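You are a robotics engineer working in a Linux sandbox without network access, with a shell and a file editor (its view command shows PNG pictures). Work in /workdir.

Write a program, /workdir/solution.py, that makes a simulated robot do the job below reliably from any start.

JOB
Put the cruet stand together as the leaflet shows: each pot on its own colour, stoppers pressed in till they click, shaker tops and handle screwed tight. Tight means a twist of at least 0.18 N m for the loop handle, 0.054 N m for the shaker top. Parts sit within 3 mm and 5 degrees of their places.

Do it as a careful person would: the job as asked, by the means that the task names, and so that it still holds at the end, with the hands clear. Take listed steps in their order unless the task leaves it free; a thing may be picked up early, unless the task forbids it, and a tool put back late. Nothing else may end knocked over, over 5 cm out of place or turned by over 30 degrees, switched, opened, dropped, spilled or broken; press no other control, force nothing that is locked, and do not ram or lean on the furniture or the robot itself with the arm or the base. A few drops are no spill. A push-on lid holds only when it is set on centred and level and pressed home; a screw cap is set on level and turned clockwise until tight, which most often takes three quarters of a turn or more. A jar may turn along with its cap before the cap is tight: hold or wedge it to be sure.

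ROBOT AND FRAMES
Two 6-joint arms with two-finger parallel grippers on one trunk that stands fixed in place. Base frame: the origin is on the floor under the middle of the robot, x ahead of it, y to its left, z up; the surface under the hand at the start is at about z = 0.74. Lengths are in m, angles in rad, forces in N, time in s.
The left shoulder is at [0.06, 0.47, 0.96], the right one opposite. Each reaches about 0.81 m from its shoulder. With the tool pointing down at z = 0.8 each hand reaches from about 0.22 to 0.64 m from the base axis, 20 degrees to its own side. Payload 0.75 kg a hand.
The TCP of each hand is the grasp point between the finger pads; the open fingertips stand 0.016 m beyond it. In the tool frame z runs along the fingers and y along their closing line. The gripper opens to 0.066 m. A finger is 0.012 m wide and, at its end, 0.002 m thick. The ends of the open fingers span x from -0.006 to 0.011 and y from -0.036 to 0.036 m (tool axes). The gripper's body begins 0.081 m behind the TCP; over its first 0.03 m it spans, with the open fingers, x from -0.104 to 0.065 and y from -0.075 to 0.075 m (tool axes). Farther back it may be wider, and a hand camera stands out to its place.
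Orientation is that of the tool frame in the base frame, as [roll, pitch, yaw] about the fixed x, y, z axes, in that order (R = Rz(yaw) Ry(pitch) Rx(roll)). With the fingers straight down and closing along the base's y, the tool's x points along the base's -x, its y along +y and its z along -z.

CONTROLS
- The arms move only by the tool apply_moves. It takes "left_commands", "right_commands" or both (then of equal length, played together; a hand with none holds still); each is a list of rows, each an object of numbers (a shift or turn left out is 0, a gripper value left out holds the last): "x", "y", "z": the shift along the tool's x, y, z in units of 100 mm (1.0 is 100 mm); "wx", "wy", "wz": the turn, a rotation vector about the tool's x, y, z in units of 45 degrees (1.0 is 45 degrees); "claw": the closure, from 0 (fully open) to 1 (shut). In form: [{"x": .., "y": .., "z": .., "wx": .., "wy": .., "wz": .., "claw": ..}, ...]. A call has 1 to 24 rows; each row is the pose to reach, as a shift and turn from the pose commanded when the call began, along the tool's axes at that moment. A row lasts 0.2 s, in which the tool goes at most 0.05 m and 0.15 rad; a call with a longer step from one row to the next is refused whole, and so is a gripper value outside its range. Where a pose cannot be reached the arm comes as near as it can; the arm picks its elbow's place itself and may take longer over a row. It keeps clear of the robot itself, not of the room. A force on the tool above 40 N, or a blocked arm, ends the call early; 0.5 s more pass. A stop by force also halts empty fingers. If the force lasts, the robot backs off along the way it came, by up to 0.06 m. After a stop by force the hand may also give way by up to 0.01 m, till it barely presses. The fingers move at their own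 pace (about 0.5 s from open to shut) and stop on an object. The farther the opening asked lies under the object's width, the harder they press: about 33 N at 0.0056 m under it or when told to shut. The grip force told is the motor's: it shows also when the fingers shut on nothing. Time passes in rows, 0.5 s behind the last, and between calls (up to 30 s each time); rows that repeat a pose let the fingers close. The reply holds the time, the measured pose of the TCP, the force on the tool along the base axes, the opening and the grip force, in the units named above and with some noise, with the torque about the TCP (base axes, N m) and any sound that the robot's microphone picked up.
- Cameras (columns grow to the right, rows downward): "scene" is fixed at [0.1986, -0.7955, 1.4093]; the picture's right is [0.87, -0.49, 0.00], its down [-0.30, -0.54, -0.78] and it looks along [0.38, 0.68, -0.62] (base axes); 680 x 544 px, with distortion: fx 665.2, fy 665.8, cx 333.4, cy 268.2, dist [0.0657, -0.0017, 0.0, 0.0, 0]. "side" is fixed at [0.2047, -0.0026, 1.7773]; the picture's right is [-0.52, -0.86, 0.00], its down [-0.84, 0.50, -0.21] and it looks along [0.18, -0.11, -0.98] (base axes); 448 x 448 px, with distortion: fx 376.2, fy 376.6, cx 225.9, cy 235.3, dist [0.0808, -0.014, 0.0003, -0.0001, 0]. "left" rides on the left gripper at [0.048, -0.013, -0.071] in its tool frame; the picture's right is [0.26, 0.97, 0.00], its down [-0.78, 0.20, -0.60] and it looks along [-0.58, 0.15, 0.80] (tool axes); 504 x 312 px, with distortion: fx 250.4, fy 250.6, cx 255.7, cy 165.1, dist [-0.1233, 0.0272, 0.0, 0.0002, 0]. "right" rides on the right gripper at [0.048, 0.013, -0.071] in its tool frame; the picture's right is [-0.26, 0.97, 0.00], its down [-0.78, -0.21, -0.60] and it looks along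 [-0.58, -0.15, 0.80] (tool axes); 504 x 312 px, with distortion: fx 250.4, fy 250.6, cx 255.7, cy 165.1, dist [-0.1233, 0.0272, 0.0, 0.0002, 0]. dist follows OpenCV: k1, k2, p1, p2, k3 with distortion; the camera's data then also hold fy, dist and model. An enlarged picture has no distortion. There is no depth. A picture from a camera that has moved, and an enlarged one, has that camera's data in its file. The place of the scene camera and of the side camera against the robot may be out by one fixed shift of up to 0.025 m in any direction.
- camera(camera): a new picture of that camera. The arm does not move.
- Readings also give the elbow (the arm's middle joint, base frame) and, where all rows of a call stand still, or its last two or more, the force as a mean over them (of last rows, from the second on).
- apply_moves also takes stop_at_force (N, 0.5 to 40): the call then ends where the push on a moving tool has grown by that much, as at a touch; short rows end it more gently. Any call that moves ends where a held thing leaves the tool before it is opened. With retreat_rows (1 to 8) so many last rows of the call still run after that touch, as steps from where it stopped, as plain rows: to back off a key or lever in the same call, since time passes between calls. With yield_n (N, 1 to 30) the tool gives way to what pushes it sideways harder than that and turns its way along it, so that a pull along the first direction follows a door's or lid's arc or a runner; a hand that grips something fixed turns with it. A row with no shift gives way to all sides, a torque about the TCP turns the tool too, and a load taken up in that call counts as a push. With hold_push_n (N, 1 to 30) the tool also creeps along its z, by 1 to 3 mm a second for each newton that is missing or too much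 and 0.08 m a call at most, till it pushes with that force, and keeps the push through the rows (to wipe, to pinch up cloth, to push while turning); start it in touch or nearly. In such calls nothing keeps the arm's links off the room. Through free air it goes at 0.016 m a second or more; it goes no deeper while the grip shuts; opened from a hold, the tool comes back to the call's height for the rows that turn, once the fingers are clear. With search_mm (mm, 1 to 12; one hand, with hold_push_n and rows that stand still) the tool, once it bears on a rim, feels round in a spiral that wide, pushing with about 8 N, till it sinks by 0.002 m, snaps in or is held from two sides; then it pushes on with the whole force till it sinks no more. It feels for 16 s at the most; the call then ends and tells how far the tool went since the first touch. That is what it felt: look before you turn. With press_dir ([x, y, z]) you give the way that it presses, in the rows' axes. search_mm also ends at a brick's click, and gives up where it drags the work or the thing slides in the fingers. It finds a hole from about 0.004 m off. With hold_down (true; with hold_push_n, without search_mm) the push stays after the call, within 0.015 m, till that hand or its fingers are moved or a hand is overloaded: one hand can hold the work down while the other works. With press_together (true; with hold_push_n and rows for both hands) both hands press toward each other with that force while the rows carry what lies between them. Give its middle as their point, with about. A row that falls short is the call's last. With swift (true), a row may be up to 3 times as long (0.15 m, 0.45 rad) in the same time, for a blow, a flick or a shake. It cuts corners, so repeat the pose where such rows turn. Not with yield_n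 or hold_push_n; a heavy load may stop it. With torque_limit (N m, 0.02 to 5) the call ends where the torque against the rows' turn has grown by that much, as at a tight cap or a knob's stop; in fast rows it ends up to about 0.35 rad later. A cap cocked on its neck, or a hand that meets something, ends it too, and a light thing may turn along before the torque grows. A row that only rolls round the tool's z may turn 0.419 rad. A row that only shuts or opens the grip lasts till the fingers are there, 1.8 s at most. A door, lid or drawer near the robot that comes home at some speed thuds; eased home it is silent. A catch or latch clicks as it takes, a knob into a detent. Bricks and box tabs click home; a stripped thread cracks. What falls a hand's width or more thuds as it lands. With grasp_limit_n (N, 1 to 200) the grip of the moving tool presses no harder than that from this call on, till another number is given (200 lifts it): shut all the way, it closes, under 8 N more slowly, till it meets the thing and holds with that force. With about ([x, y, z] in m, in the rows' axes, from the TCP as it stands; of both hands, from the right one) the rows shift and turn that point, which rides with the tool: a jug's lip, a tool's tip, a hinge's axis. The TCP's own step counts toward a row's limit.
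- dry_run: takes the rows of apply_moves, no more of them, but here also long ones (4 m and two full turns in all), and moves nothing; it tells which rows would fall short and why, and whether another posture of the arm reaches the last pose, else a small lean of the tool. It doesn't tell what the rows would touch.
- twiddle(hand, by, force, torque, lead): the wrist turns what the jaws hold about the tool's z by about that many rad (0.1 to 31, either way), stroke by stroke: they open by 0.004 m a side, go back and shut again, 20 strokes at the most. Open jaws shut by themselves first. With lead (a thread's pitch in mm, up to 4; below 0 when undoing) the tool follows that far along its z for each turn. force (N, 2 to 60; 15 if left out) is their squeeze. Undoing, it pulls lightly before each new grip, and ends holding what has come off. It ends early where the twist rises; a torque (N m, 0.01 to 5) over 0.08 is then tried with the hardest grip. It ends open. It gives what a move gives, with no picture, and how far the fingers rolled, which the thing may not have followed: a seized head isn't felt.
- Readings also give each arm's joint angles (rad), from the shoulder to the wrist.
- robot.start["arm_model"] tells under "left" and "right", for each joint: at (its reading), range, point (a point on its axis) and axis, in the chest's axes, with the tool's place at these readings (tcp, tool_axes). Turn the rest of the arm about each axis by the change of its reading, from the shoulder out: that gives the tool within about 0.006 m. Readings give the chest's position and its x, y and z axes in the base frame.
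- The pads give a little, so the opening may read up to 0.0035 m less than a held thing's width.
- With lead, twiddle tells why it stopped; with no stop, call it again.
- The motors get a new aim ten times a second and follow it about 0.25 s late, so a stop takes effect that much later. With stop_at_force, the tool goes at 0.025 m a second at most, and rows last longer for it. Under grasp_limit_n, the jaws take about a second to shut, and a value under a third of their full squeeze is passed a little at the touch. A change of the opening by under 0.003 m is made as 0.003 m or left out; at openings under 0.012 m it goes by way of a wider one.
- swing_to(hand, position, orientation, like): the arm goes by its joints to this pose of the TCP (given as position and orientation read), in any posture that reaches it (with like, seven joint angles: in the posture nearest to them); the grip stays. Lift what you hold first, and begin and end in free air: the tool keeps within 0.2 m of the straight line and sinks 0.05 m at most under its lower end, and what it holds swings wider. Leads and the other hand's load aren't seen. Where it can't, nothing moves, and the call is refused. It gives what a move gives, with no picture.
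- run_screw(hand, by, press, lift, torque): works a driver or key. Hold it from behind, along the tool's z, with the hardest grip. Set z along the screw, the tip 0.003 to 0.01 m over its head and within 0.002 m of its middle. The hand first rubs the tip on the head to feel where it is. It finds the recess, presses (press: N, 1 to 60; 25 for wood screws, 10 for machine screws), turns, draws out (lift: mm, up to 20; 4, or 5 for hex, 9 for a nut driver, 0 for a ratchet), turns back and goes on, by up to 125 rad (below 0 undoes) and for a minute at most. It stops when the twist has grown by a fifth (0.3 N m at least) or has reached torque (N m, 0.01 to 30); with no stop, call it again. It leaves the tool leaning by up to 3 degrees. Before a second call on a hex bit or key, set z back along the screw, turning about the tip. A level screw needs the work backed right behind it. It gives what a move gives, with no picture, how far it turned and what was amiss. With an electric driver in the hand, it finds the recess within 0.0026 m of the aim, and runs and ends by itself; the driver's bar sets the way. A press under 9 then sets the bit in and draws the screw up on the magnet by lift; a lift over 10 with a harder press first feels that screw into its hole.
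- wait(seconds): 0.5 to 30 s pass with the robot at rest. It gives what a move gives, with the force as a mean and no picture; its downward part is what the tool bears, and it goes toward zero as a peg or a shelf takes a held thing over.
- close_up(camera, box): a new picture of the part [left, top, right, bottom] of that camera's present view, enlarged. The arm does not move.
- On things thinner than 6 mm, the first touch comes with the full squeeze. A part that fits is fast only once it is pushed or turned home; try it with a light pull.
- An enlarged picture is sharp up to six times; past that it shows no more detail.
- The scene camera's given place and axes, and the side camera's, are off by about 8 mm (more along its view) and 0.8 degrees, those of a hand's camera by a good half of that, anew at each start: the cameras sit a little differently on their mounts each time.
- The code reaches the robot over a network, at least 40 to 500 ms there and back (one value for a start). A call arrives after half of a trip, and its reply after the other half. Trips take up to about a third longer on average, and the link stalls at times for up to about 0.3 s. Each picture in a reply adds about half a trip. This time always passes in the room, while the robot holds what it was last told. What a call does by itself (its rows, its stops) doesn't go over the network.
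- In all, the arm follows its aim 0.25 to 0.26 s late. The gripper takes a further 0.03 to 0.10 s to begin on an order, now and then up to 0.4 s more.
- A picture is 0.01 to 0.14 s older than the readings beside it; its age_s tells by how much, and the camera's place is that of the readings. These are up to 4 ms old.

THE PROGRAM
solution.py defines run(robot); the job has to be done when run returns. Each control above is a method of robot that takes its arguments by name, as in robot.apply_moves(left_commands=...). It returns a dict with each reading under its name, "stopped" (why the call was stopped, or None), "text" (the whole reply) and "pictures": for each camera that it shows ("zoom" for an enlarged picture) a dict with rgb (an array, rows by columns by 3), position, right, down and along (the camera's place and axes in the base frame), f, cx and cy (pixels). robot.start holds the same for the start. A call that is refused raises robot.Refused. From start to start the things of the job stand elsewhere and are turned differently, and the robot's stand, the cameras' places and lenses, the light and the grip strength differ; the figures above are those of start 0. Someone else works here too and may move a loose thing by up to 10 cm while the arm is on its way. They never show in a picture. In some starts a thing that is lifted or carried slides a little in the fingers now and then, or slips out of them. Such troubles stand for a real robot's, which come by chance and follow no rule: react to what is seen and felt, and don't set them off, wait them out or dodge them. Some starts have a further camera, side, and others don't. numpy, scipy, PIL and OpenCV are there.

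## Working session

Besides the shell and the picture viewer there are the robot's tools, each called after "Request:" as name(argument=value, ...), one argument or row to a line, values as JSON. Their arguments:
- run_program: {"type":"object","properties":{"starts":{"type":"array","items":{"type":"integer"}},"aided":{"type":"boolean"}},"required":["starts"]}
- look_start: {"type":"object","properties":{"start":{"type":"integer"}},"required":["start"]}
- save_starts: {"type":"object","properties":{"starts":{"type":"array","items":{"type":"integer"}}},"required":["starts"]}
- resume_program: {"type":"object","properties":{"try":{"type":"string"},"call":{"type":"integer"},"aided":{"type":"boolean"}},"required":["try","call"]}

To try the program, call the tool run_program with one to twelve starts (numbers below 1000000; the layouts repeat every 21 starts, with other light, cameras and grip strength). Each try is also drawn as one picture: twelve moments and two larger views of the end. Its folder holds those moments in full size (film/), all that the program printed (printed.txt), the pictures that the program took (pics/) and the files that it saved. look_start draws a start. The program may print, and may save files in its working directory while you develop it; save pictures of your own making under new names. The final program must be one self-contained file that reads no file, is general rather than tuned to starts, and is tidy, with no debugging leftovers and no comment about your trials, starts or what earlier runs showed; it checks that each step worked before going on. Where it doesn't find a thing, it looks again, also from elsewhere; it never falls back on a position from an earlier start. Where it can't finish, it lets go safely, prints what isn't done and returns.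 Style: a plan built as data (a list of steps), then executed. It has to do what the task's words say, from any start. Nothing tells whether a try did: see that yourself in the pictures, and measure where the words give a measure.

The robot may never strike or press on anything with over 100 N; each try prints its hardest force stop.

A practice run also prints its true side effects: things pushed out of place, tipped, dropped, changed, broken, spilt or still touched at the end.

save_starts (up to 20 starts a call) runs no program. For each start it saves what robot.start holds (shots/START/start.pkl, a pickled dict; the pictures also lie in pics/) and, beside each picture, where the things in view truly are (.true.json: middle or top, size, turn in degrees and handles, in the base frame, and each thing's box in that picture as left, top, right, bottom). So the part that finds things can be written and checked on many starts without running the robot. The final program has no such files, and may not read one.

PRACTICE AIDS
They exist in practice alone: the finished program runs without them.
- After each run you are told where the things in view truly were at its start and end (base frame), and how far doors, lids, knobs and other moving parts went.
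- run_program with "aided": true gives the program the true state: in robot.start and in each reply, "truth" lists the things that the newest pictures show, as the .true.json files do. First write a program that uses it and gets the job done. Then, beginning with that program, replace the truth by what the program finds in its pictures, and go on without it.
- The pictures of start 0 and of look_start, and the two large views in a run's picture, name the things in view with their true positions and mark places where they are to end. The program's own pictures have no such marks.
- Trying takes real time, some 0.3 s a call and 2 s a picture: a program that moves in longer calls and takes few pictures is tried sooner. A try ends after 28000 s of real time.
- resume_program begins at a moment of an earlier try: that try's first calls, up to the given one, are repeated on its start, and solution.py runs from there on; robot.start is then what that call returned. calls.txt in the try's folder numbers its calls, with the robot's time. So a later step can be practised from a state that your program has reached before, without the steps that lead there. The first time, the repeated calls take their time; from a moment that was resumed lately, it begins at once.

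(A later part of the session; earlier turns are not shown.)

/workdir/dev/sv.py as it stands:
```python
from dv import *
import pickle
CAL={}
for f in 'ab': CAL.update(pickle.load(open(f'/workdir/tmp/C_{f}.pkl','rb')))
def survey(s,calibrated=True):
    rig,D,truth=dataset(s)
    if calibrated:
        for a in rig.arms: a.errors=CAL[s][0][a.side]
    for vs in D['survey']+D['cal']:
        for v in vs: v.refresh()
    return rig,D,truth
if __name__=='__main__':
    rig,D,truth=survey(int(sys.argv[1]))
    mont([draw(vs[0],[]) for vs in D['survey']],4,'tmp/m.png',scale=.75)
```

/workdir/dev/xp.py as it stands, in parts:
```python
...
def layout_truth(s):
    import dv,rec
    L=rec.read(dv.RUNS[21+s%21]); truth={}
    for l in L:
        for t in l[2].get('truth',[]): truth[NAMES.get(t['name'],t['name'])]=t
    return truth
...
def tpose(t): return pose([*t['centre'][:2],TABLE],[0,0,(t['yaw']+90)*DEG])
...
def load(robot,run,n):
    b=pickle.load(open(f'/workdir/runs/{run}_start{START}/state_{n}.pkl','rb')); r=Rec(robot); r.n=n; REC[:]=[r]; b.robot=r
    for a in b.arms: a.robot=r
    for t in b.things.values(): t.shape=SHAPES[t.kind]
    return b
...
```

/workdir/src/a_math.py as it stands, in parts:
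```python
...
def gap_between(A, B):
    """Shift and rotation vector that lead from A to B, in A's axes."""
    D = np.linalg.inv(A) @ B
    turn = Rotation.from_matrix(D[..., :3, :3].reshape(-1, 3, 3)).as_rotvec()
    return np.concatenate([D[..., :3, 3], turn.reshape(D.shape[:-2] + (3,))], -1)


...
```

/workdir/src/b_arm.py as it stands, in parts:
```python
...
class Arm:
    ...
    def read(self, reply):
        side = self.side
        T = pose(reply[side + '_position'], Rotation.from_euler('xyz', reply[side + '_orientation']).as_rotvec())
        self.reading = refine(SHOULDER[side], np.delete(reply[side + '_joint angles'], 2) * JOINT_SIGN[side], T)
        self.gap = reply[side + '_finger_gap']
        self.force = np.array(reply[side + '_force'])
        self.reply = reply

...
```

```bash
cd /workdir && cat solution.py; echo ------; cat runs/018_start60/solution.py; echo -----; cat runs/018_start60/log.txt | head -120
```

```text
import sys; sys.path[:0]=['/workdir/src','/workdir/dev']
from xp import *
def run(robot):
    b=load(robot,'020',458); r=b.robot; T=b.things; h=T['handle']
    h.pose=pose((.4305,-.0855,.808),(0,0,heading(h.pose[:3,0]))); arm=b.arms[1]
    tools=h.pose@tool_pose(.145*EZ,np.array([.5,1.5])*np.pi); q=arm.solve(tools); log(q/DEG); goal=tools[q[:,5].argmin()]
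    arm.read(robot.start); arm.slack=np.zeros(6); arm.sent=arm.reading; r.n=527; goal=tool_pose((.4305,-.0865,.949),heading(-arm.tool[:3,0])); q6=arm.q[5]; arm.line(goal); arm.settle(goal,(0,0,.01),1.2*MM)
    M=lambda:arm.reply[arm.side+'_torque'][2]
    
    limit=.2
    for k in range(5):
        arm.jaws(0); g=arm.tool; arm.press(g,4)
        log('stroke',k,'gap %.1f'%(arm.gap*1e3),(arm.tool-goal)[:3,3]*1e3,arm.force,M())
        for j in range(6):
            q0=arm.reading[5]; st=arm.roll(np.pi/6,.1,torque_limit=limit); log('   %.1f'%((arm.reading[5]-q0)/DEG),(arm.tool-goal)[:3,3]*1e3,arm.force,M(),'gap %.1f'%(arm.gap*1e3),st,said(arm))
            if st: break
        if st:
            retruth(b,'handle'); retruth(b,'base'); save(b,'tight')
            for j in range(24):
                q0=arm.reading[5]; arm.roll(3*DEG,.05); log('   + %.1f'%((arm.reading[5]-q0)/DEG),M(),'gap %.1f'%(arm.gap*1e3),said(arm))
            retruth(b,'handle'); retruth(b,'base'); break
        arm.relax(); arm.jaws(.066); arm.roll(-np.pi,.4); retruth(b,'handle')
        arm.line(raised(goal,-k*MM)@spin(EZ,arm.q[5]-q6)); arm.settle(raised(goal,-k*MM)@spin(EZ,arm.q[5]-q6),(0,0,.01),1.2*MM)
    arm.relax(); arm.jaws(.066); arm.lift(.05)
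------
import sys; sys.path[:0]=['/workdir/src','/workdir/dev']
from xp import *
def sweep(b,thing,point,gap):
    tools=tool_pose(point,-np.arange(72)*5*DEG); best=None
    for arm in b.arms:
        q=arm.solve(tools); o=np.argsort(q[:,5]); ok=np.isfinite(burden(arm,tools,gap,b.solids(thing)))[o]
        lab,n=ndimage.label(ok)
        for k in range(1,n+1):
            qs=q[o][lab==k]
            if best is None or len(qs)>len(best[1]): best=arm,qs
    return best
def run(robot):
    b=load(robot,'016',412); r=b.robot; T=b.things; top=T['first top']
    arm=b.fetch(top,top.seat); b.let_go(arm,b.insert(arm)); log('SEAT',(top.pose-top.seat)[:3,3]*1e3,lean(top.pose)/DEG); retruth(b,top.name); save(b,'top on')
    arm,qs=sweep(b,top,carry(top.pose,.0105*EZ[None])[0]+.004*EZ*0+.009*EZ,.044); log(arm.side,qs[0]/DEG,qs[-1]/DEG)
    span=min(qs[-1,5]-qs[0,5],150*DEG); b.make_way(arm); arm.jaws(.046); goal=arm.place(qs[0])
    b.go(arm,arm.solve(raised(goal,.04))); arm.line(raised(goal,.016)); arm.settle(raised(goal,.016),(0,0,.01),1.5*MM); arm.line(goal,step=.008); log(arm.settle(goal,(0,0,.01),.7*MM)*1e3); save(b,'around top')
    for k in range(6):
        arm.jaws(0); g=arm.tool; arm.press(g,8); arm.press(g,12); z0=arm.tool[2,3]
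        log('stroke',k,'gap %.1f'%(arm.gap*1e3),(arm.tool-goal)[:3,3]*1e3,arm.force,arm.reply[arm.side+'_torque'])
        for j in range(5):
            q0=arm.reading[5]; st=arm.roll(span/5,.1); log('   %.1f of %.1f'%((arm.reading[5]-q0)/DEG,span/5/DEG),(arm.tool-goal)[:3,3]*1e3,arm.force,arm.reply[arm.side+'_torque'],st,said(arm))
        arm.relax(); arm.jaws(.044); arm.roll(qs[0,5]-arm.q[5],.4); retruth(b,top.name)
        arm.line(raised(goal,-k*MM)); arm.settle(raised(goal,-k*MM),(0,0,.01),.7*MM)
    arm.lift(.05)
-----
[412 0] plan first top direct 1.2 pick 0.1 put 0.2
[417 571] measure first top sup 0.48 share 1.00 [-0.29  0.37  0.84] [-0.12 -0.11  0.25]
[421 576] take first top right miss [-0.46  0.24  0.87] gap 34.2 at [ 0.79 -0.69  8.26] tilt 30 q [ 68.49  59.59  56.11  15.44  36.55 151.1 ]
[425 582] measure salt shaker sup 0.00 share 0.00 [0. 0. 0.] [-0.  0.  0.]
[427 584] measure first top sup 0.51 share 0.85 [ 1.46 -1.98  1.41] [ 0.34 -1.86 -0.  ]
[433 590]     push 3 [ 0.77 -0.32  0.48] [1.4 0.1 4.4]
[433 590] probe [0. 0. 0.] miss [ 0.1  -0.36  1.33] at [ 0.69  0.05 -2.5 ] [1.4 0.1 4.4]
[434 591]   down [1.01 0.6  0.98] [-4.2 -3.2  2.8]
[439 595] measure first top sup 0.71 share 1.00 [-0.88 -0.91 -0.12] [0.59 1.1  0.04]
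[439 595] SEAT [-0.88 -0.91 -0.12] 1.1136321667707292
[440 595] truth first top [[0.39, -0.126, 0.819], -164.0, 2]
[440 595] STATE top on
[440 595] right [  46.09   33.46   85.69    0.     60.84 -113.91] [46.09 33.46 85.69 -0.   60.84  1.09]
[445 606] [ 0.53  0.16 -0.36]
[445 606] STATE around top
[448 609] stroke 0 gap 34.9 [-1.18 -0.41 -0.63] [ 3.8  3.5 14.7] [-0.13, 0.01, 0.01]
[449 611]    22.7 of 23.0 [-1.8  -0.33 -0.74] [ 2.1  1.7 13.5] [0.16, -0.1, 0.04] None []
[450 612]    22.7 of 23.0 [-1.96 -0.38 -1.13] [ 3.   1.4 13.7] [0.0, -0.04, 0.05] None []
[451 614]    23.0 of 23.0 [-2.29 -0.72 -1.23] [ 3.1  2.7 12.8] [-0.01, -0.06, 0.12] None []
[452 616]    23.4 of 23.0 [-2.67 -1.19 -1.62] [ 3.3  4.1 13.2] [-0.08, 0.09, 0.08] None []
[453 617]    22.4 of 23.0 [-2.78 -0.7  -1.92] [ 1.5  0.5 12.3] [0.16, -0.14, 0.14] None []
[457 621] truth first top [[0.391, -0.126, 0.818], 81.0, 0]
[462 626] stroke 1 gap 34.2 [ 0.29  1.05 -0.03] [-2.6 -1.4 12.5] [0.12, -0.03, -0.01]
[463 628]    22.5 of 23.0 [ 0.32  0.99 -0.23] [-2.6 -1.7 11.7] [0.08, -0.11, 0.04] None []
[464 629]    23.0 of 23.0 [ 0.41  1.08 -0.42] [-0.9 -0.4 12.2] [-0.09, 0.0, 0.05] None []
[465 631]    22.5 of 23.0 [ 0.69  1.   -0.55] [-0.9 -1.7 13.7] [-0.17, -0.08, 0.08] None []
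[466 632]    23.1 of 23.0 [ 0.82  1.   -0.63] [ 1.3  0.  12.1] [-0.16, -0.11, 0.07] None []
[467 634]    23.2 of 23.0 [ 0.69  0.73 -0.85] [-0.2 -1.5 11. ] [-0.18, -0.11, 0.07] None []
[471 638] truth first top [[0.391, -0.125, 0.817], -34.0, 0]
[476 642] stroke 2 gap 34.9 [-0.62  0.15 -0.46] [3.6 3.5 4.6] [0.05, -0.01, -0.02]
[477 644]    22.6 of 23.0 [-1.13 -0.17 -0.65] [1.5 0.8 5. ] [0.09, -0.03, 0.05] None []
[478 646]    23.1 of 23.0 [-1.68 -0.9  -1.13] [2.9 0.4 3.8] [0.15, -0.09, 0.06] None []
[479 647]    22.9 of 23.0 [-2.19 -1.33 -1.14] [ 1.  -0.3  4.1] [0.15, -0.11, 0.09] None []
[480 649]    22.9 of 23.0 [-2.72 -1.23 -1.32] [1.7 0.1 4.7] [0.16, -0.06, 0.08] None []
[481 650]    22.8 of 23.0 [-3.1  -0.59 -1.61] [2.6 2.4 7.5] [0.15, -0.02, 0.09] None []
[485 654] truth first top [[0.39, -0.126, 0.816], -148.0, 0]
[491 660] stroke 3 gap 34.2 [ 1.1   0.18 -2.74] [-0.2 -0.3 11.1] [0.01, 0.01, -0.03]
[492 662]    22.9 of 23.0 [ 0.99 -0.21 -2.83] [-3.6 -3.  10.9] [0.17, -0.14, 0.07] None []
[493 663]    23.2 of 23.0 [ 0.92 -0.41 -2.83] [-3.5 -2.6 12. ] [0.09, 0.04, 0.06] None []
[494 665]    22.5 of 23.0 [ 0.6  -0.39 -3.02] [-2.2 -0.9 14. ] [-0.17, 0.09, 0.09] None []
[495 666]    22.8 of 23.0 [ 0.51 -0.31 -3.12] [-2.5  0.1 15.2] [-0.15, 0.1, 0.07] None []
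[496 668]    23.4 of 23.0 [ 0.09 -0.11 -3.43] [-1.4  0.4 15.2] [-0.18, 0.06, 0.08] None []
[500 672] truth first top [[0.391, -0.125, 0.815], 97.0, 0]
[505 677] stroke 4 gap 34.9 [-1.6  -0.72 -2.03] [4.2 3.  5.8] [0.01, 0.03, 0.05]
[506 679]    22.8 of 23.0 [-2.39 -0.82 -2.13] [2.3 1.4 5. ] [0.12, -0.02, 0.07] None []
[507 680]    22.7 of 23.0 [-2.59 -1.34 -2.44] [3.9 2.6 7.8] [-0.08, 0.08, 0.07] None []
[508 682]    22.7 of 23.0 [-2.77 -1.8  -2.61] [2.6 1.1 3.5] [-0.07, -0.04, 0.11] None []
[509 684]    22.9 of 23.0 [-2.91 -1.83 -2.82] [4.  0.5 4.6] [-0.06, -0.07, 0.12] None []
[510 685]    23.1 of 23.0 [-2.69 -2.09 -2.8 ] [2.4 1.2 1.8] [0.02, -0.09, 0.16] None []
[514 689] truth first top [[0.39, -0.126, 0.814], -18.0, 0]
[521 696] stroke 5 gap 34.2 [ 0.89 -0.37 -4.75] [-1.  -0.4 11.3] [0.12, 0.04, 0.05]
[522 697]    22.2 of 23.0 [ 0.48  0.35 -4.84] [-0.8  0.5  9.8] [0.08, -0.1, 0.15] None []
[523 699]    23.3 of 23.0 [ 0.18 -0.25 -4.65] [-1.7  0.4 10.7] [0.03, -0.06, 0.17] None []
[524 700]    22.8 of 23.0 [ 0.11 -0.51 -4.72] [-0.9  0.2  9.9] [0.06, -0.05, 0.16] None []
[525 702]    23.3 of 23.0 [-0.41 -0.33 -4.93] [-0.8  1.  11.1] [-0.06, 0.15, 0.12] None []
[526 704]    22.6 of 23.0 [-1.77  0.39 -5.22] [-0.3  1.6 14.7] [-0.1, 0.11, 0.31] None []
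[530 707] truth first top [[0.39, -0.125, 0.814], -132.0, 0]
```

```bash
cd /workdir && cat runs/016_start60/log.txt | cut -c1-200; cat dev/det2.py; ls runs
```

```text
[50 116] cal misfit [2.56 2.4  3.02 1.91 2.14 3.01 2.25 0.82 3.83 4.65 0.55 4.04] err [ 0.8  -0.7  -0.06]
[54 124] measure base sup 0.62 share 0.58 [-0.71 -0.42  0.86] [-0.08 -0.21  0.04]
[58 128] take base right miss [0.67 0.26 0.04] gap 7.7 at [ 1.17 -0.14  8.64] tilt 15 q [47.02 47.16 71.21 -5.78 47.35 21.74]
[59 130]   drag [ 0.26 -2.41  3.37] [ 6.4  7.8 -6.8] None 7.7
[64 135]   found [(0.61, 16), (0.56, -44), (0.53, 20)]
[64 135] measure base sup 0.65 share 0.66 [0.12 0.11 0.  ] [-0.02 -0.02  0.39]
[64 135] STATE dragged
[64 135] plan collar direct 1.0 pick 0.4 put 0.2
[68 142] measure collar sup 0.44 share 1.00 [2.46 1.44 0.  ] [ 0.04 -0.08 -0.02]
[71 146] take collar right miss [-0.99  0.07  0.96] gap 18.2 at [-0.18  0.14  7.35] tilt 30 q [  38.56   56.31   61.06  -21.48   36.56 -140.37]
[75 150] measure base sup 0.74 share 0.42 [ 0.19  0.92 -0.15] [ 0.06 -0.06 -0.21]
[77 151] measure collar sup 0.48 share 0.15 [-1.72  1.34  1.39] [-0.35 -0.68  0.  ]
[83 157] probe [0. 0. 0.] miss [-0.01 -0.43  0.62] at [-0.41  0.28 -8.6 ] [0.4 0.8 1.1]
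[84 159]   half [-0.24  0.88 13.9 ] [0.6 0.1 1.8]
[86 162]   down [-0.56  0.58  1.23] [ 0.8 -0.1  5.8]
[91 166] measure collar sup 0.84 share 0.85 [-0.45  0.1   1.43] [-0.22  0.34 -0.03]
[91 166] SEAT collar [-0.45  0.1   1.43] 0.3345859851420582
[92 166] truth collar [[0.43, -0.086, 0.767], -83.0, 0]
[92 166] plan gallery direct 1.3 pick 0.2 put 0.1
[98 179] measure gallery sup 0.61 share 0.82 [-0.96  0.75  0.43] [-0.07  0.05  0.2 ]
[101 183] take gallery left miss [0.33 0.98 0.42] gap 20.8 at [0.27 0.3  7.75] tilt 30 q [ -19.27   46.98   81.93  -39.01   36.64 -102.7 ]
[107 198] measure base sup 0.69 share 0.45 [ 0.04  0.11 -0.26] [ 0.02  0.02 -0.1 ]
[109 199] measure gallery sup 0.66 share 0.63 [-0.17 -0.13  1.03] [ 0.44  0.38 -0.87]
[112 203] probe [0. 0. 0.] miss [ 0.3  -0.13 -0.71] at [-0.49  0.3  -7.21] [ 0.3 -1.2 -0.1]
[113 204]   half [-0.58  0.67 12.31] [ 0.5  0.1 -0.2]
[115 207]   down [-0.55 -0.33  1.09] [0.9 0.7 4.3]
[120 211] measure gallery sup 0.65 share 0.81 [ 0.26 -0.17  0.65] [-0.49  0.02 -1.29]
[120 211] SEAT gallery [ 0.26 -0.17  0.65] 0.2754749117027089
[121 211] truth gallery [[0.431, -0.086, 0.792], -67.0, 0]
[121 211] align 81.28957029387477
[127 226] measure gallery sup 0.60 share 0.71 [-0.24 -0.64  0.48] [-0.01  0.   -0.27]
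[131 230] take gallery right miss [-0.03 -0.8  -0.48] gap 20.8 at [ 1.01 -0.75  8.4 ] tilt 0 q [46.11 46.01 66.94 -0.3  66.91 43.06]
[137 238] measure gallery sup 0.63 share 0.67 [ 1.01 -1.04  1.41] [ 0.63 -0.98 -0.32]
[137 238] align 0.4100368011132099
[137 238] STATE gallery
[137 238] plan vinegar cruet direct 0.3 pick 0.1 put 0.1
[141 243] measure vinegar cruet sup 0.64 share 0.90 [ 0.44 -1.65  0.47] [-0.13 -0.08 -0.07]
[146 249] take vinegar cruet right miss [-0.13  0.7   1.6 ] gap 20.5 at [1.99 0.12 7.66] tilt 15 q [26.68 40.67 70.19 -1.57 54.44  5.28]
[150 253] measure gallery sup 0.68 share 0.27 [-0.49 -0.64 -0.3 ] [ 0.09 -0.01 -0.06]
[152 255] measure vinegar cruet sup 0.57 share 0.63 [-1.19  0.04  0.92] [-0.42  0.08 -0.01]
[159 262] probe [0. 0. 0.] miss [0.09 0.19 1.08] at [ 0.21  0.57 -6.99] [0.7 0.6 0.4]
[160 263]   half [ 1.74 -1.54 12.97] [ 0.9  1.  -0.4]
[162 265]   down [ 0.09 -0.62  1.51] [-0.9 -2.1  5.6]
[167 270] measure vinegar cruet sup 0.66 share 0.80 [ 1.64 -1.65  1.25] [-0.04 -0.01 -0.18]
[167 270] SEAT vinegar cruet [ 1.64 -1.65  1.25] 0.23452640875622968
[168 270] truth vinegar cruet [[0.417, -0.032, 0.806], 164.0, 0]
[168 270] plan oil cruet direct 0.8 pick 0.2 put 0.1
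[173 281] measure oil cruet sup 0.77 share 1.00 [0.47 0.73 1.21] [-0.24 -0.23 -0.41]
[177 285] take oil cruet left miss [-0.   -0.17  0.92] gap 21.4 at [-0.02 -0.19  8.35] tilt 30 q [ -32.09   51.24   54.87  -18.16   48.41 -143.88]
[182 298] measure gallery sup 0.70 share 0.70 [-0.2   2.13 -0.22] [-0.02 -0.06 -0.83]
[184 300] measure oil cruet sup 0.75 share 0.76 [ 0.16 -0.13  1.01] [ 0.12  0.   -0.02]
[189 305] probe [0. 0. 0.] miss [0.35 0.01 0.41] at [ 0.27  0.17 -8.  ] [0.1 0.  0.1]
[190 306]   half [ 0.85 -0.31 14.16] [ 0.  -1.2  0.6]
[192 309]   down [ 1.58 -0.94  2.19] [0.8 0.2 8.5]
[197 313] measure oil cruet sup 0.87 share 1.00 [ 0.56 -0.35  1.85] [-0.01 -0.45 -0.35]
[197 313] SEAT oil cruet [ 0.56 -0.35  1.85] 0.3652727921267843
[198 313] truth oil cruet [[0.377, -0.072, 0.806], 135.0, 0]
[198 313] plan sauce cruet direct 0.4 pick 0.0 put 0.1
[204 326] measure sauce cruet sup 0.79 share 1.00 [ 1.16 -0.68  1.2 ] [-0.11  0.02  0.26]
[207 330] take sauce cruet right miss [-0.36 -0.34  0.18] gap 20.5 at [ 0.97 -0.25  8.42] tilt 15 q [22.68 36.46 77.87 15.96 69.23 73.22]
[211 334] measure gallery sup 0.57 share 0.24 [1.68 0.35 0.53] [0.02 0.07 0.72]
[213 336] measure sauce cruet sup 0.85 share 0.69 [-0.33 -0.78  0.42] [-0.01 -0.39 -0.01]
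[220 343] probe [0. 0. 0.] miss [ 0.08  0.17 -1.09] at [ 0.82 -0.3  -4.57] [-1.4 -0.3  3.8]
[221 345]   half [ 1.99 -2.15 13.89] [1.2 1.  0.8]
[223 347]   down [ 1.32 -0.68  1.78] [ 0.2 -1.5  6. ]
[228 351] measure sauce cruet sup 0.81 share 1.00 [ 1.16 -0.91  1.86] [ 0.79 -0.46 -0.1 ]
[228 351] SEAT sauce cruet [ 1.16 -0.91  1.86] 0.6880673638987443
[229 351] truth sauce cruet [[0.47, -0.047, 0.806], 123.0, 1]
[229 351] STATE cruets
[229 351] plan oil stopper direct 1.9 pick 0.1 put 0.1
[234 362] measure oil stopper sup 0.80 share 1.00 [ 3.29 -0.03  0.02] [-7.24 -1.09 -0.47]
[237 366] take oil stopper left miss [-0.36  0.74 -0.68] gap 18.2 at [4.84 1.85 9.16] tilt 75 q [-43.61  37.22  98.41 -13.72  30.1   36.23]
[242 374] measure oil cruet sup 0.82 share 0.50 [ 0.68  0.61 -0.25] [-0.   -0.08 -0.  ]
[244 375] measure oil stopper sup 0.87 share 0.62 [ 0.11  2.59 -1.34] [-0.02  1.1   0.05]
[251 382] probe [0. 0. 0.] miss [-0.36  0.01  0.42] at [-0.12  0.39 -7.12] [-2.8  3.2  0.3]
[253 384]   down [-0.67 -0.11 -0.36] [-2.8  2.5  6.3]
[258 389] measure oil stopper sup 0.87 share 0.80 [ 0.19 -0.14 -0.58] [0.33 0.01 0.04]
[258 389] SEAT oil stopper [ 0.19 -0.14 -0.58] 0.17867434768918675
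[259 389] truth oil stopper [[0.377, -0.071, 0.868], 69.0, 0]
[267 403]   press 8 [1.24 1.18 1.86 0.2  0.22 0.01] [-1.6 -2.7  9.7] False None
[268 404]   press 14 [ 0.89  1.34  2.88 -0.03  0.22 -0.01] [-0.6 -2.8 16.3] True None
[270 406] plan salt shaker direct 1.8 pick 0.1 put 0.9
[274 411] measure salt shaker sup 0.77 share 1.00 [-0.04 -0.42  0.82] [ 0.02  0.31 -0.17]
[277 415] take salt shaker right miss [-0.31 -0.13 -0.27] gap 34.9 at [ 1.13 -0.23 12.17] tilt 0 q [20.4  38.68 82.74  0.37 58.73  3.53]
[281 421] measure gallery sup 0.61 share 0.51 [-0.16 -1.65  0.14] [-0.07 -0.02 -0.4 ]
[283 423] measure salt shaker sup 0.72 share 0.85 [ 0.14 -0.38  0.89] [-0.12 -0.23 -0.03]
[287 427] probe [0. 0. 0.] miss [-0.33  0.34 -0.04] at [-0.7   0.24 -8.87] [0.8 0.6 1. ]
[288 429]   half [-1.   -0.52 12.66] [0.4 0.8 1.2]
[290 431]   down [-1.09 -0.5   2.56] [ 0.5 -0.9 10.2]
[295 435] measure salt shaker sup 0.68 share 0.88 [ 1.24 -0.09  1.48] [0.32 0.3  0.05]
[295 435] SEAT salt shaker [ 1.24 -0.09  1.48] 0.3378632063993082
[296 435] truth salt shaker [[0.39, -0.125, 0.782], 5.0, 0]
[296 435] plan pepper shaker direct 1.8 pick 0.0 put 0.8
[300 440] measure pepper shaker sup 0.59 share 1.00 [ 1.29 -1.2   1.11] [ 0.02 -0.25  0.36]
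[304 445] take pepper shaker right miss [ 0.01 -0.61  0.35] gap 34.6 at [ 2.62  1.25 12.05] tilt 0 q [ 48.72  18.03 120.87   0.74  40.79  -5.27]
[308 451] measure gallery sup 0.57 share 0.44 [-1.23 -0.15 -0.26] [-0.05  0.03  0.5 ]
[310 452] measure pepper shaker sup 0.74 share 0.84 [-0.02  0.75  1.02] [ 0.21 -0.24 -0.07]
[317 458] probe [0. 0. 0.] miss [ 0.56 -0.62  0.14] at [-0.82  0.54 -7.66] [0.6 0.9 1.4]
[318 460]   half [-0.27 -1.8  12.58] [2.  1.2 0.6]
[320 462]   down [ 0.06 -0.72  1.46] [ 4.1  0.8 11. ]
[325 467] measure pepper shaker sup 0.70 share 0.90 [-0.06 -2.25  0.91] [ 0.84 -0.46  0.21]
[325 467] SEAT pepper shaker [-0.06 -2.25  0.91] 0.8711177882573035
[326 467] truth pepper shaker [[0.484, -0.102, 0.782], 65.0, 0]
[326 467] STATE shakers
[326 467] plan crock direct 1.6 pick 0.1 put 0.6
[330 473] measure crock sup 0.86 share 1.00 [ 1.13 -0.86  1.96] [0.24 0.19 0.11]
[335 478] take crock right miss [-0.07 -0.21  0.61] gap 34.2 at [ 1.03 -1.13 12.1 ] tilt 0 q [ 54.54  27.84 102.88   0.47  49.3  -25.57]
[339 482] measure gallery sup 0.54 share 0.28 [-0.29  0.03 -0.08] [-0.04  0.01  0.2 ]
[341 484] measure crock sup 0.85 share 0.83 [-1.13 -0.04  1.1 ] [ 0.69  0.49 -0.03]
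[348 491] probe [0. 0. 0.] miss [0.78 1.04 0.81] at [-0.69  0.78 -8.43] [-1.6 -0.8  0.6]
[349 492]   half [ 1.07  0.38 14.97] [ 0.9 -1.2  1. ]
[351 494]   down [0.14 0.26 2.18] [ 1.1 -0.1  5. ]
[356 498] measure crock sup 0.79 share 0.88 [ 1.   -0.76  1.55] [-0.24  0.8  -0.39]
[356 498] SEAT crock [ 1.   -0.76  1.55] 0.7336878814692956
[357 498] truth crock [[0.445, -0.14, 0.778], -65.0, 0]
[357 498] plan liner direct 1.4 pick 0.2 put 0.4
[361 505] measure liner sup 0.81 share 1.00 [ 0.13 -0.59  1.04] [0.06 0.02 0.18]
[364 509] take liner right miss [-0.34 -0.45  1.01] gap 34.2 at [-0.77  0.68  7.99] tilt 30 q [  29.19   52.56   61.84  -21.71   40.4  -137.79]
[369 519] measure crock sup 0.00 share 0.00 [0. 0. 0.] [ 0. -0. -0.]
[371 520] measure liner sup 0.82 share 0.88 [ 0.47 -0.07  0.82] [-0.3   0.11 -0.  ]
[378 528] probe [0. 0. 0.] miss [-1.67 -1.69 -1.82] at [-0.92  0.25 -9.26] [0.  0.1 1. ]
[379 529]   half [-1.33  0.08 12.62] [0.1 0.5 1.3]
[381 532]   down [-1.82  0.19 -0.33] [ 1.8 -0.7  7.1]
[386 536] measure liner sup 0.88 share 0.86 [-0.48  1.42  0.06] [-0.6   0.57  0.47]
[386 536] SEAT liner [-0.48  1.42  0.06] 0.1144386488817127
[387 536] truth liner [[0.445, -0.139, 0.787], 75.0, 0]
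[387 536] plan lid direct 0.4 pick 0.1 put 0.1
[391 543] measure lid sup 0.87 share 1.00 [ 0.54 -0.83  0.94] [-0.14  0.15  0.06]
[394 546] take lid right miss [-0.04  0.36  0.78] gap 12.5 at [1.22 0.36 7.73] tilt 0 q [ 31.95  30.88 105.61   0.27  43.21   4.04]
[398 550] measure liner sup 0.89 share 0.53 [-0.64 -0.14  0.24] [-0.2  -0.8   0.01]
[400 551] measure lid sup 0.92 share 0.27 [-0.36  0.03  1.23] [ 0.    0.02 -0.04]
[404 556] probe [0. 0. 0.] miss [-0.15  0.37 -0.09] at [ 0.17 -0.34 -6.71] [ 0.6 -0.3  3.9]
[406 558]   down [ 0.01 -0.18 -0.51] [-1.3  0.4 10.6]
[411 562] measure lid sup 0.88 share 0.83 [ 0.96 -0.35 -1.35] [ 0.08  1.03 -0.  ]
[411 562] SEAT lid [ 0.96 -0.35 -1.35] 0.7752830707988726
[412 562] truth lid [[0.445, -0.14, 0.819], 105.0, 0]
[412 562] STATE lid
from sv import *; import xp,time; from f_scout import *
class Offline(Scout):
    """replays the dataset's calibration pictures"""
    def go(self,arm,q): self.now=self.cal[arm.side].pop(0); arm.reading=self.now[0].reading
    def park(self,arm): pass
    def wide(self,arm): return self.now[0].refresh()
    def photo(self,arm,*a): return self.now[1].refresh()
def detect(s,pick=(0,1,3)):
    rig,D,truth=survey(s,False); views=[vs[i] for vs in D['survey'] for i in pick]
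    b=Offline(type('R',(),dict(start=rec.unpack(rec.read(RUNS[s])[0][2])))); b.arms=rig.arms; b.forget()
    b.cal={h:[vs for vs in D['cal'] if vs[0].arm.side==h] for h in SHOULDER}
    T=b.spot_base(views[::3]); log('spot',(T-xp.tpose(xp.layout_truth(s)['base']))[:3,3]*1e3)
    views+=b.calibrate(T); b.identify([v.refresh() for v in views]); b.adjust(views); log('missing',[t.name for t in b.missing()]); b.identify(views); return b,views,truth
def report(b,tr):
    out=[]; E=[]
    for n,t in b.things.items():
        x=tr.get(n.replace('second','first'))
        if t.pose is None: out.append(n+' NONE'); continue
        if not x: continue
        e=(t.middle-x['centre'])*1e3; a=abs(lean(t.pose)/DEG-x['tilt'])
        if t.kind=='handle': a=np.arccos(xp.lying(x,t.kind)[:3,2]@t.pose[:3,2])/DEG
        if t.kind=='base': a=abs(gap_between(xp.tpose(x),t.pose)[5]/DEG)
        if t.kind=='top': e=min(((b.things[k].middle-x['centre'])*1e3 for k in ('first top','second top') if b.things[k].pose is not None),key=np.linalg.norm)
        E.append(e); e=np.linalg.norm(e)
        if e>4 or a>6 or getattr(t,'sup',1)<.43: out.append('%s %.0fmm %.0fd m%.2f'%(n,e,a,getattr(t,'sup',1)))
    return 'bias',np.median(E,0).round(1),'mad %.1f'%np.median(np.linalg.norm(E-np.median(E,0),axis=1)),out
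if __name__=='__main__':
  for s in map(int,sys.argv[1:]):
    f=open(f'tmp/det_{s}.txt','w'); LOG[:]=[lambda *a:print(*a,file=f,flush=True)]
    t0=time.time()
    try: b,views,truth=detect(s)
    except Trouble as e: print(s,e); continue
    pickle.dump({n:(t.pose,None) for n,t in b.things.items()},open(f'tmp/det_{s}.pkl','wb'))
    print(s,'%.0fs'%(time.time()-t0),*report(b,xp.layout_truth(s)),flush=True)
003_start0
004_start2
004_start23
004_start5
005_start2
005_start20
005_start3
005_start7
006_start18
006_start2
006_start5
007_start1
007_start11
008_start0
009_start21
009_start22
009_start23
009_start24
009_start25
009_start26
009_start27
009_start28
009_start29
009_start30
009_start31
010_start32
010_start33
010_start34
010_start35
010_start36
010_start37
010_start38
010_start39
010_start40
010_start41
011_start42
011_start45
011_start54
012_start60
012_start63
013_start60
013_start63
014_start60
014_start63
015_start63
016_start60
016_start63
016_start81
016_start84
017_start63
018_start60
019_start60
020_start60
021_start60
022_start60
023_start60
```

View /workdir/start0/pics/000_scene.png

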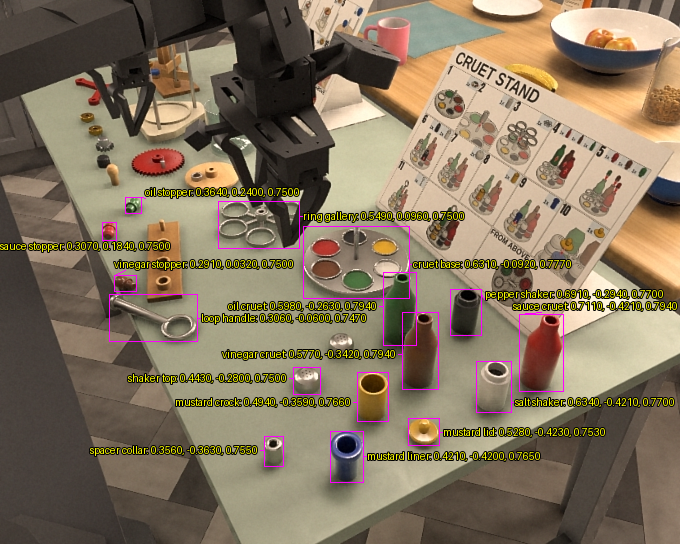

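```bash
cd /workdir && cat runs/023_start60/log.txt | cut -c1-150 | tail -60; cat runs/020_start60/solution.py; cat runs/020_start60/log.txt | cut -c1-180 | head -50; ls runs/023_start60
```

```text
[458 0] [[  46.17   38.63   52.14   -0.     89.23   52.31]
 [  46.17   38.63   52.14    0.     89.23 -127.69]]
[530 726] stroke 0 gap 7.0 [ 0.39 -1.44 -1.07] [-2.4 -3.   7.3] -0.1
[531 728]    29.4 [ 0.29 -1.43 -1.16] [-1.9 -3.7  5.9] 0.11 gap 7.0 None []
[532 730]    29.8 [ 0.3  -1.44 -1.26] [-2.8 -2.6  5.9] 0.07 gap 7.0 None []
[533 732]    29.9 [ 0.4  -1.42 -1.35] [-2.7 -2.8  5.4] 0.11 gap 7.0 None []
[534 733]    30.1 [ 0.4  -1.4  -1.45] [-3.  -2.8  5.5] 0.09 gap 7.0 None []
[535 735]    29.7 [ 0.43 -1.34 -1.45] [ 2.1 -1.1  9.3] 0.09 gap 7.0 None []
[536 737]    30.5 [ 0.36 -1.59 -1.59] [-0.6 -2.5  6.1] 0.08 gap 7.0 None []
[540 741] truth handle [[0.43, -0.087, 0.875], -5.0, 0]
[543 744] stroke 1 gap 7.0 [-0.51 -1.53  0.33] [ 3.9  4.9 11.1] -0.02
[544 746]    29.0 [-0.34 -1.16  0.21] [ 3.   3.5 10. ] 0.09 gap 7.0 None []
[545 748]    29.9 [-0.13 -0.86 -0.08] [3.2 2.8 7.3] 0.08 gap 7.0 None []
[546 750]    30.1 [ 0.44 -0.68 -0.13] [ 5.4  5.9 10.1] 0.05 gap 7.0 None []
[547 752]    29.9 [ 0.57 -0.95 -0.22] [3.6 3.5 8.6] 0.05 gap 7.0 None []
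[548 754]    30.0 [ 0.84 -1.39 -0.33] [4.2 2.3 6.1] 0.07 gap 7.0 None []
[549 755]    30.3 [ 1.24 -1.7  -0.45] [2.1 0.3 8.9] 0.06 gap 7.0 None []
[553 760] truth handle [[0.43, -0.087, 0.874], 175.0, 0]
[556 763] stroke 2 gap 7.0 [-1.45 -1.39 -1.58] [ 0.8 -0.1  9.1] -0.07
[557 765]    29.1 [-1.61 -0.63 -1.76] [0.7 0.  5.3] 0.1 gap 7.0 None []
[558 767]    29.9 [-0.84  0.03 -1.84] [2.9 1.  7.1] 0.12 gap 7.0 None []
[559 768]    30.0 [ 0.33  0.2  -1.84] [5.5 3.9 8.7] 0.06 gap 7.0 None []
[560 770]    30.2 [ 1.06 -0.07 -2.08] [5.2 3.7 7.3] 0.11 gap 7.0 None []
[561 772]    29.8 [ 1.8  -0.93 -2.36] [ 7.   4.6 10.5] 0.05 gap 7.0 None []
[562 774]    30.1 [ 2.04 -1.87 -2.13] [5.  1.6 8.1] 0.14 gap 7.0 None []
[566 778] truth handle [[0.43, -0.087, 0.874], -4.0, 0]
[569 782] stroke 3 gap 7.0 [-0.82 -1.63 -3.16] [ 1.9 -0.3  8.2] -0.03
[570 783]    12.0 [-0.94 -1.37 -3.28] [-2.9 -3.2 -3.5] -0.06 gap 7.0 stopped in row 4 (right hand): the torque grew by the amount asked; the commanded
[571 783] truth handle [[0.43, -0.087, 0.874], -16.0, 0]
[572 783] truth base [[0.43, -0.087, 0.777], 14.0, 0]
[572 783] STATE tight
[573 785]    + 1.6 0.38 gap 7.0 []
[574 786]    + 2.8 0.41 gap 7.4 []
[575 787]    + 2.9 0.5 gap 7.4 []
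[576 788]    + 3.1 0.49 gap 7.7 []
[577 789]    + 2.8 0.58 gap 8.0 []
[578 790]    + 2.8 0.59 gap 8.3 []
[579 791]    + 2.8 0.65 gap 9.0 []
[580 792]    + 3.1 0.63 gap 9.3 []
[581 793]    + 2.9 0.71 gap 9.9 []
[582 794]    + 3.0 0.77 gap 10.6 []
[583 795]    + 3.0 0.76 gap 10.9 []
[584 796]    + 2.7 0.82 gap 11.5 []
[585 797]    + 2.9 0.85 gap 12.2 []
[586 798]    + 3.0 0.89 gap 12.8 []
[587 799]    + 2.8 0.9 gap 13.4 []
[588 800]    + 3.1 0.97 gap 13.8 []
[589 801]    + 2.6 0.97 gap 14.4 []
[590 802]    + 3.0 1.06 gap 15.0 []
[591 803]    + 3.1 1.08 gap 15.7 []
[592 804]    + 3.3 0.95 gap 15.7 []
[593 805]    + 2.4 1.18 gap 16.0 []
[594 806]    + 3.2 1.21 gap 16.3 []
[595 807]    + 2.7 1.2 gap 17.0 []
[596 808]    + 2.9 1.24 gap 17.3 []
[597 808] truth handle [[0.428, -0.09, 0.874], -48.0, 0]
[598 808] truth base [[0.428, -0.09, 0.777], 8.0, 0]
import sys; sys.path[:0]=['/workdir/src','/workdir/dev']
from xp import *
def run(robot):
    b=load(robot,'016',412); r=b.robot; T=b.things; h=T['handle']
    arm=b.fetch(h,h.seat); save(b,'held')
    try: seat=b.insert(arm)
    except Trouble as e: log('TROUBLE',e); retruth(b,'handle'); return
    retruth(b,'handle'); save(b,'in')
    try: b.let_go(arm,seat)
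    except Trouble as e: log('TROUBLE',e)
    log('SEAT',(h.pose-h.seat)[:3,3]*1e3,lean(h.pose)/DEG); retruth(b,h.name); save(b,'handle on')
[412 0] plan handle direct 2.0 pick 0.1 put 0.0
[418 575] measure handle sup 0.34 share 1.00 [-1.53  0.21  1.53] [-0.21  0.44  0.56]
[424 581] take handle left miss [-1.01  0.58 -0.38] gap 11.8 at [ 1.03 -1.82  9.33] tilt 60 q [-25.88  53.85  71.96 -18.24  88.8  154.87]
[425 582] STATE held
[429 593] measure base sup 0.42 share 0.05 [ 1.26  3.15 -0.24] [-0.03  0.   -0.86]
[431 594] measure handle sup 0.15 share 0.65 [ 2.02  2.28 -0.77] [ 1.56  1.05 -0.79]
[436 600]     push 3 [0.65 0.09 6.47] [ 1.5 -1.3  7.6]
[436 600] probe [0. 0. 0.] miss [ 0.16  0.54 -0.89] at [ 0.3  -0.81  0.6 ] [ 1.5 -1.3  7.6]
[442 606]     push 3 [ 0.66 -0.52  6.45] [ 0.5 -1.4  6.9]
[442 606] probe [2.2 0.  0. ] miss [0.15 0.59 0.48] at [ 2.46 -1.51  0.48] [ 0.5 -1.4  6.9]
[450 613]     push 3 [-0.42  0.24  0.51] [0.5 0.9 3.6]
[450 613] probe [-2.2  0.   0. ] miss [0.39 0.36 0.37] at [-3.04  0.09 -5.54] [0.5 0.9 3.6]
[451 614]   down [-2.   -0.67  0.27] [-4.6  5.4  1.1]
[452 614] truth handle [[0.43, -0.083, 0.879], 0.0, 3]
[452 614] STATE in
[457 619] measure handle sup 0.22 share 0.82 [ 3.98 -2.44 -0.13] [-0.3   0.91  0.14]
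[457 619] TROUBLE the handle is not where it was expected
[457 619] SEAT [0. 0. 0.] 0.23062866098702284
[458 619] truth handle [[0.43, -0.086, 0.879], 0.0, 0]
[458 619] STATE handle on
calls.txt
film
film.png
log.txt
pics
printed.txt
rec.pkl
solution.py
state_572.pkl
```

```bash
cd /workdir && cat > dev/t8.py <<'E'
from sv import *; import xp
from f_scout import *
for s in range(21,42):
    P=pickle.load(open(f'tmp/det_{s}.pkl','rb')); tr=xp.layout_truth(s)
    print(s,'%.0f'%(gap_between(xp.tpose(tr['gallery']),P['gallery'][0])[5]/DEG),[n for n in P if P[n][0] is None],end=' | ')
print()
for l in rec.read('016_start60'):
    if l[2].get('heard'): print(repr(l[2]['heard']))
print([k for k in l[2] if 'hear' in k])
E
OMP_NUM_THREADS=1 python3 dev/t8.py; cat dev/sv.py dev/dv.py dev/fits.py dev/calls.py dev/mont.py
```

```text
21 180 [] | 22 -0 [] | 23 121 [] | 24 1 [] | 25 60 [] | 26 60 [] | 27 179 [] | 28 -60 [] | 29 -60 [] | 30 -119 [] | 31 0 [] | 32 -0 [] | 33 -180 [] | 34 120 [] | 35 -120 [] | 36 0 [] | 37 -0 [] | 38 60 [] | 39 60 [] | 40 -179 [] | 41 120 [] | 
'snap'
[]
from dv import *
import pickle
CAL={}
for f in 'ab': CAL.update(pickle.load(open(f'/workdir/tmp/C_{f}.pkl','rb')))
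def survey(s,calibrated=True):
    rig,D,truth=dataset(s)
    if calibrated:
        for a in rig.arms: a.errors=CAL[s][0][a.side]
    for vs in D['survey']+D['cal']:
        for v in vs: v.refresh()
    return rig,D,truth
if __name__=='__main__':
    rig,D,truth=survey(int(sys.argv[1]))
    mont([draw(vs[0],[]) for vs in D['survey']],4,'tmp/m.png',scale=.75)
import sys; sys.path[:0]=['/workdir/src','/workdir/dev']
from d_view import *; import rec; from mont import mont
np.set_printoptions(precision=2,suppress=True,linewidth=220)
RUNS={s:f'009_start{s}' if s<32 else f'010_start{s}' for s in range(21,42)}
def dataset(s):
    L=rec.read(RUNS[s]); st=L[0][2]; arms={h:Arm(type('R',(),dict(start=st)),h) for h in SHOULDER}; rig=Rig(list(arms.values())); out={'survey':[],'cal':[]}
    for i,l in enumerate(L):
        if l[0]=='note' and l[1]['tag'] in out:
            n=l[1]; pics=[list(rec.unpack(m[2])['pictures'].values())[0] for m in L[i+1:i+(6 if n['tag']=='survey' else 3)]]
            a=arms[n['side']]; a.reading=n['q']; a.gap=n['gap']; out[n['tag']].append([View(p,a) for p in pics])
    truth={}
    for l in L:
        for t in l[2].get('truth',[]): truth[(t['name'],round(t['centre'][0],2),round(t['centre'][1],2))]=t
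    return rig,out,list(truth.values())
def draw(view,items,scale=1,others=(),blind=True):
    im=view.rgb[:,:,::-1].copy()
    if blind: im[cv2.morphologyEx(view.blind,cv2.MORPH_GRADIENT,np.ones((2,2)))>0]=(0,200,255)
    im=cv2.resize(im,None,fx=scale,fy=scale,interpolation=cv2.INTER_CUBIC)
    for shape,T in items:
        P,_=view.outline(shape,T,others)
        for u in (view.project(carry(T,P))+.5)*scale-.5:
            if abs(u).max()<1e4: cv2.circle(im,tuple(int(round(a*8)) for a in u),6,(255,0,255),-1,cv2.LINE_AA,3)
    return im
def closeups(run):
    L=rec.read(run); st=rec.unpack(L[0][2]); out=[]
    for i,l in enumerate(L):
        if l[0]=='note' and l[1]['tag']=='close':
            n=l[1]; a=Arm(type('R',(),dict(start=st)),n['side']); a.errors=n['errors']+(run[:3]=='011')*.0007*np.eye(15)[8]; a.reading=n['q']; a.gap=n['gap']
            out.append((n['name'],View(rec.unpack(L[i+1][2])['pictures']['zoom'],a)))
    return out
def fitto(im,w=400):
    k=w/max(im.shape[:2]); return cv2.resize(im,None,fx=k,fy=k,interpolation=cv2.INTER_AREA if k<1 else cv2.INTER_CUBIC)
"""fits.py run first count : montage of logged fits"""
from dv import *
def fits(run):
    L=rec.read(run); out=[]; pic=None
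    for i,l in enumerate(L):
        if l[0]=='close_up': pic=l[2]; n_call=i
        if l[0]=='note' and l[1]['tag']=='fit': out.append((l[1],pic))
    return out
def view_of(n,pic):
    p=rec.unpack(pic)['pictures']['zoom']; a=Arm.__new__(Arm); a.side=n['side']; a.errors=n['errors']; a.reading=n['q']; a.gap=n['gap']; a.told_mount=n.get('told'); 
    if a.told_mount is None: a.told_mount=np.linalg.inv(forward(SHOULDER[a.side],a.reading)[0])@camera_frame(p)
    return View(p,a)
if __name__=='__main__':
    import xp
    F=fits(sys.argv[1]); sel=sys.argv[2:]; idx=[]
    for s in sel:
        if s[0].isdigit() or s[0]=='-': idx+=list(range(len(F)))[slice(*[int(x) if x else None for x in s.split(':')])] if ':' in s else [int(s)]
        else: idx+=[i for i,(n,p) in enumerate(F) if s in n['name']]
    ims=[]
    for i in idx[:16]:
        n,pic=F[i]; v=view_of(n,pic); sh=SHAPES[xp.KINDS.get(n['name'],n['name'])]; sh=sh.polished() if n.get('shiny') else sh
        ims.append(draw(v,[(sh,n['pose'])],1,[(SHAPES[k],T) for k,T in n['others']]))
    mont(ims,3 if len(ims)<13 else 4,'tmp/m.png',['%d %s'%(i,F[i][0]['name']) for i in idx[:16]],scale=1 if len(ims)<13 else .8); print(len(F))
from dv import *
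L=[l for l in rec.read(sys.argv[1]) if l[0]!='note']; n0=int(sys.argv[4]) if len(sys.argv)>4 else 0
for i in range(int(sys.argv[2]),int(sys.argv[3])):
    if i-n0>=len(L): break
    name,k,r=L[i-n0]
    if name in('close_up','camera'): continue
    h='left' if 'left_commands' in k or k.get('hand')=='left' else 'right'; rows=k.get(h+'_commands',[{}]); last=rows[-1]
    print(i,name[:5],h[0],len(rows),np.array([last.get(c,0) for c in 'xyz'])*100,'wz %.0f'%(last.get('wz',0)*45),{a:b for a,b in k.items() if 'comm' not in a},'p',np.array(r[h+'_position'])*1e3,'F',r[h+'_force'],'M',r[h+'_torque'],'g %.1f'%(r[h+'_finger_gap']*1e3),r['stopped'] or '',[x for x in r['text'].split('\n') if not x.startswith(('left','right','chest','clock','stopped'))])
import cv2,numpy as np,sys,glob
def mont(ims,cols,out,labels=None,scale=1):
    h=max(i.shape[0] for i in ims); w=max(i.shape[1] for i in ims)
    rows=-(-len(ims)//cols); M=np.zeros((rows*h,cols*w,3),np.uint8)
    for k,im in enumerate(ims):
        M[k//cols*h:k//cols*h+im.shape[0],k%cols*w:k%cols*w+im.shape[1]]=im
        if labels: cv2.putText(M,str(labels[k]),(k%cols*w+4,k//cols*h+18),0,.6,(0,255,255),2)
    if scale!=1: M=cv2.resize(M,None,fx=scale,fy=scale,interpolation=cv2.INTER_AREA if scale<1 else cv2.INTER_CUBIC)
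    cv2.imwrite(out,M)
if __name__=='__main__':
    cols=int(sys.argv[1]); fs=sys.argv[2:]
    mont([cv2.imread(f) for f in fs],cols,'/workdir/tmp/m.png',[f.split('/')[-1][:-4] for f in fs])
```

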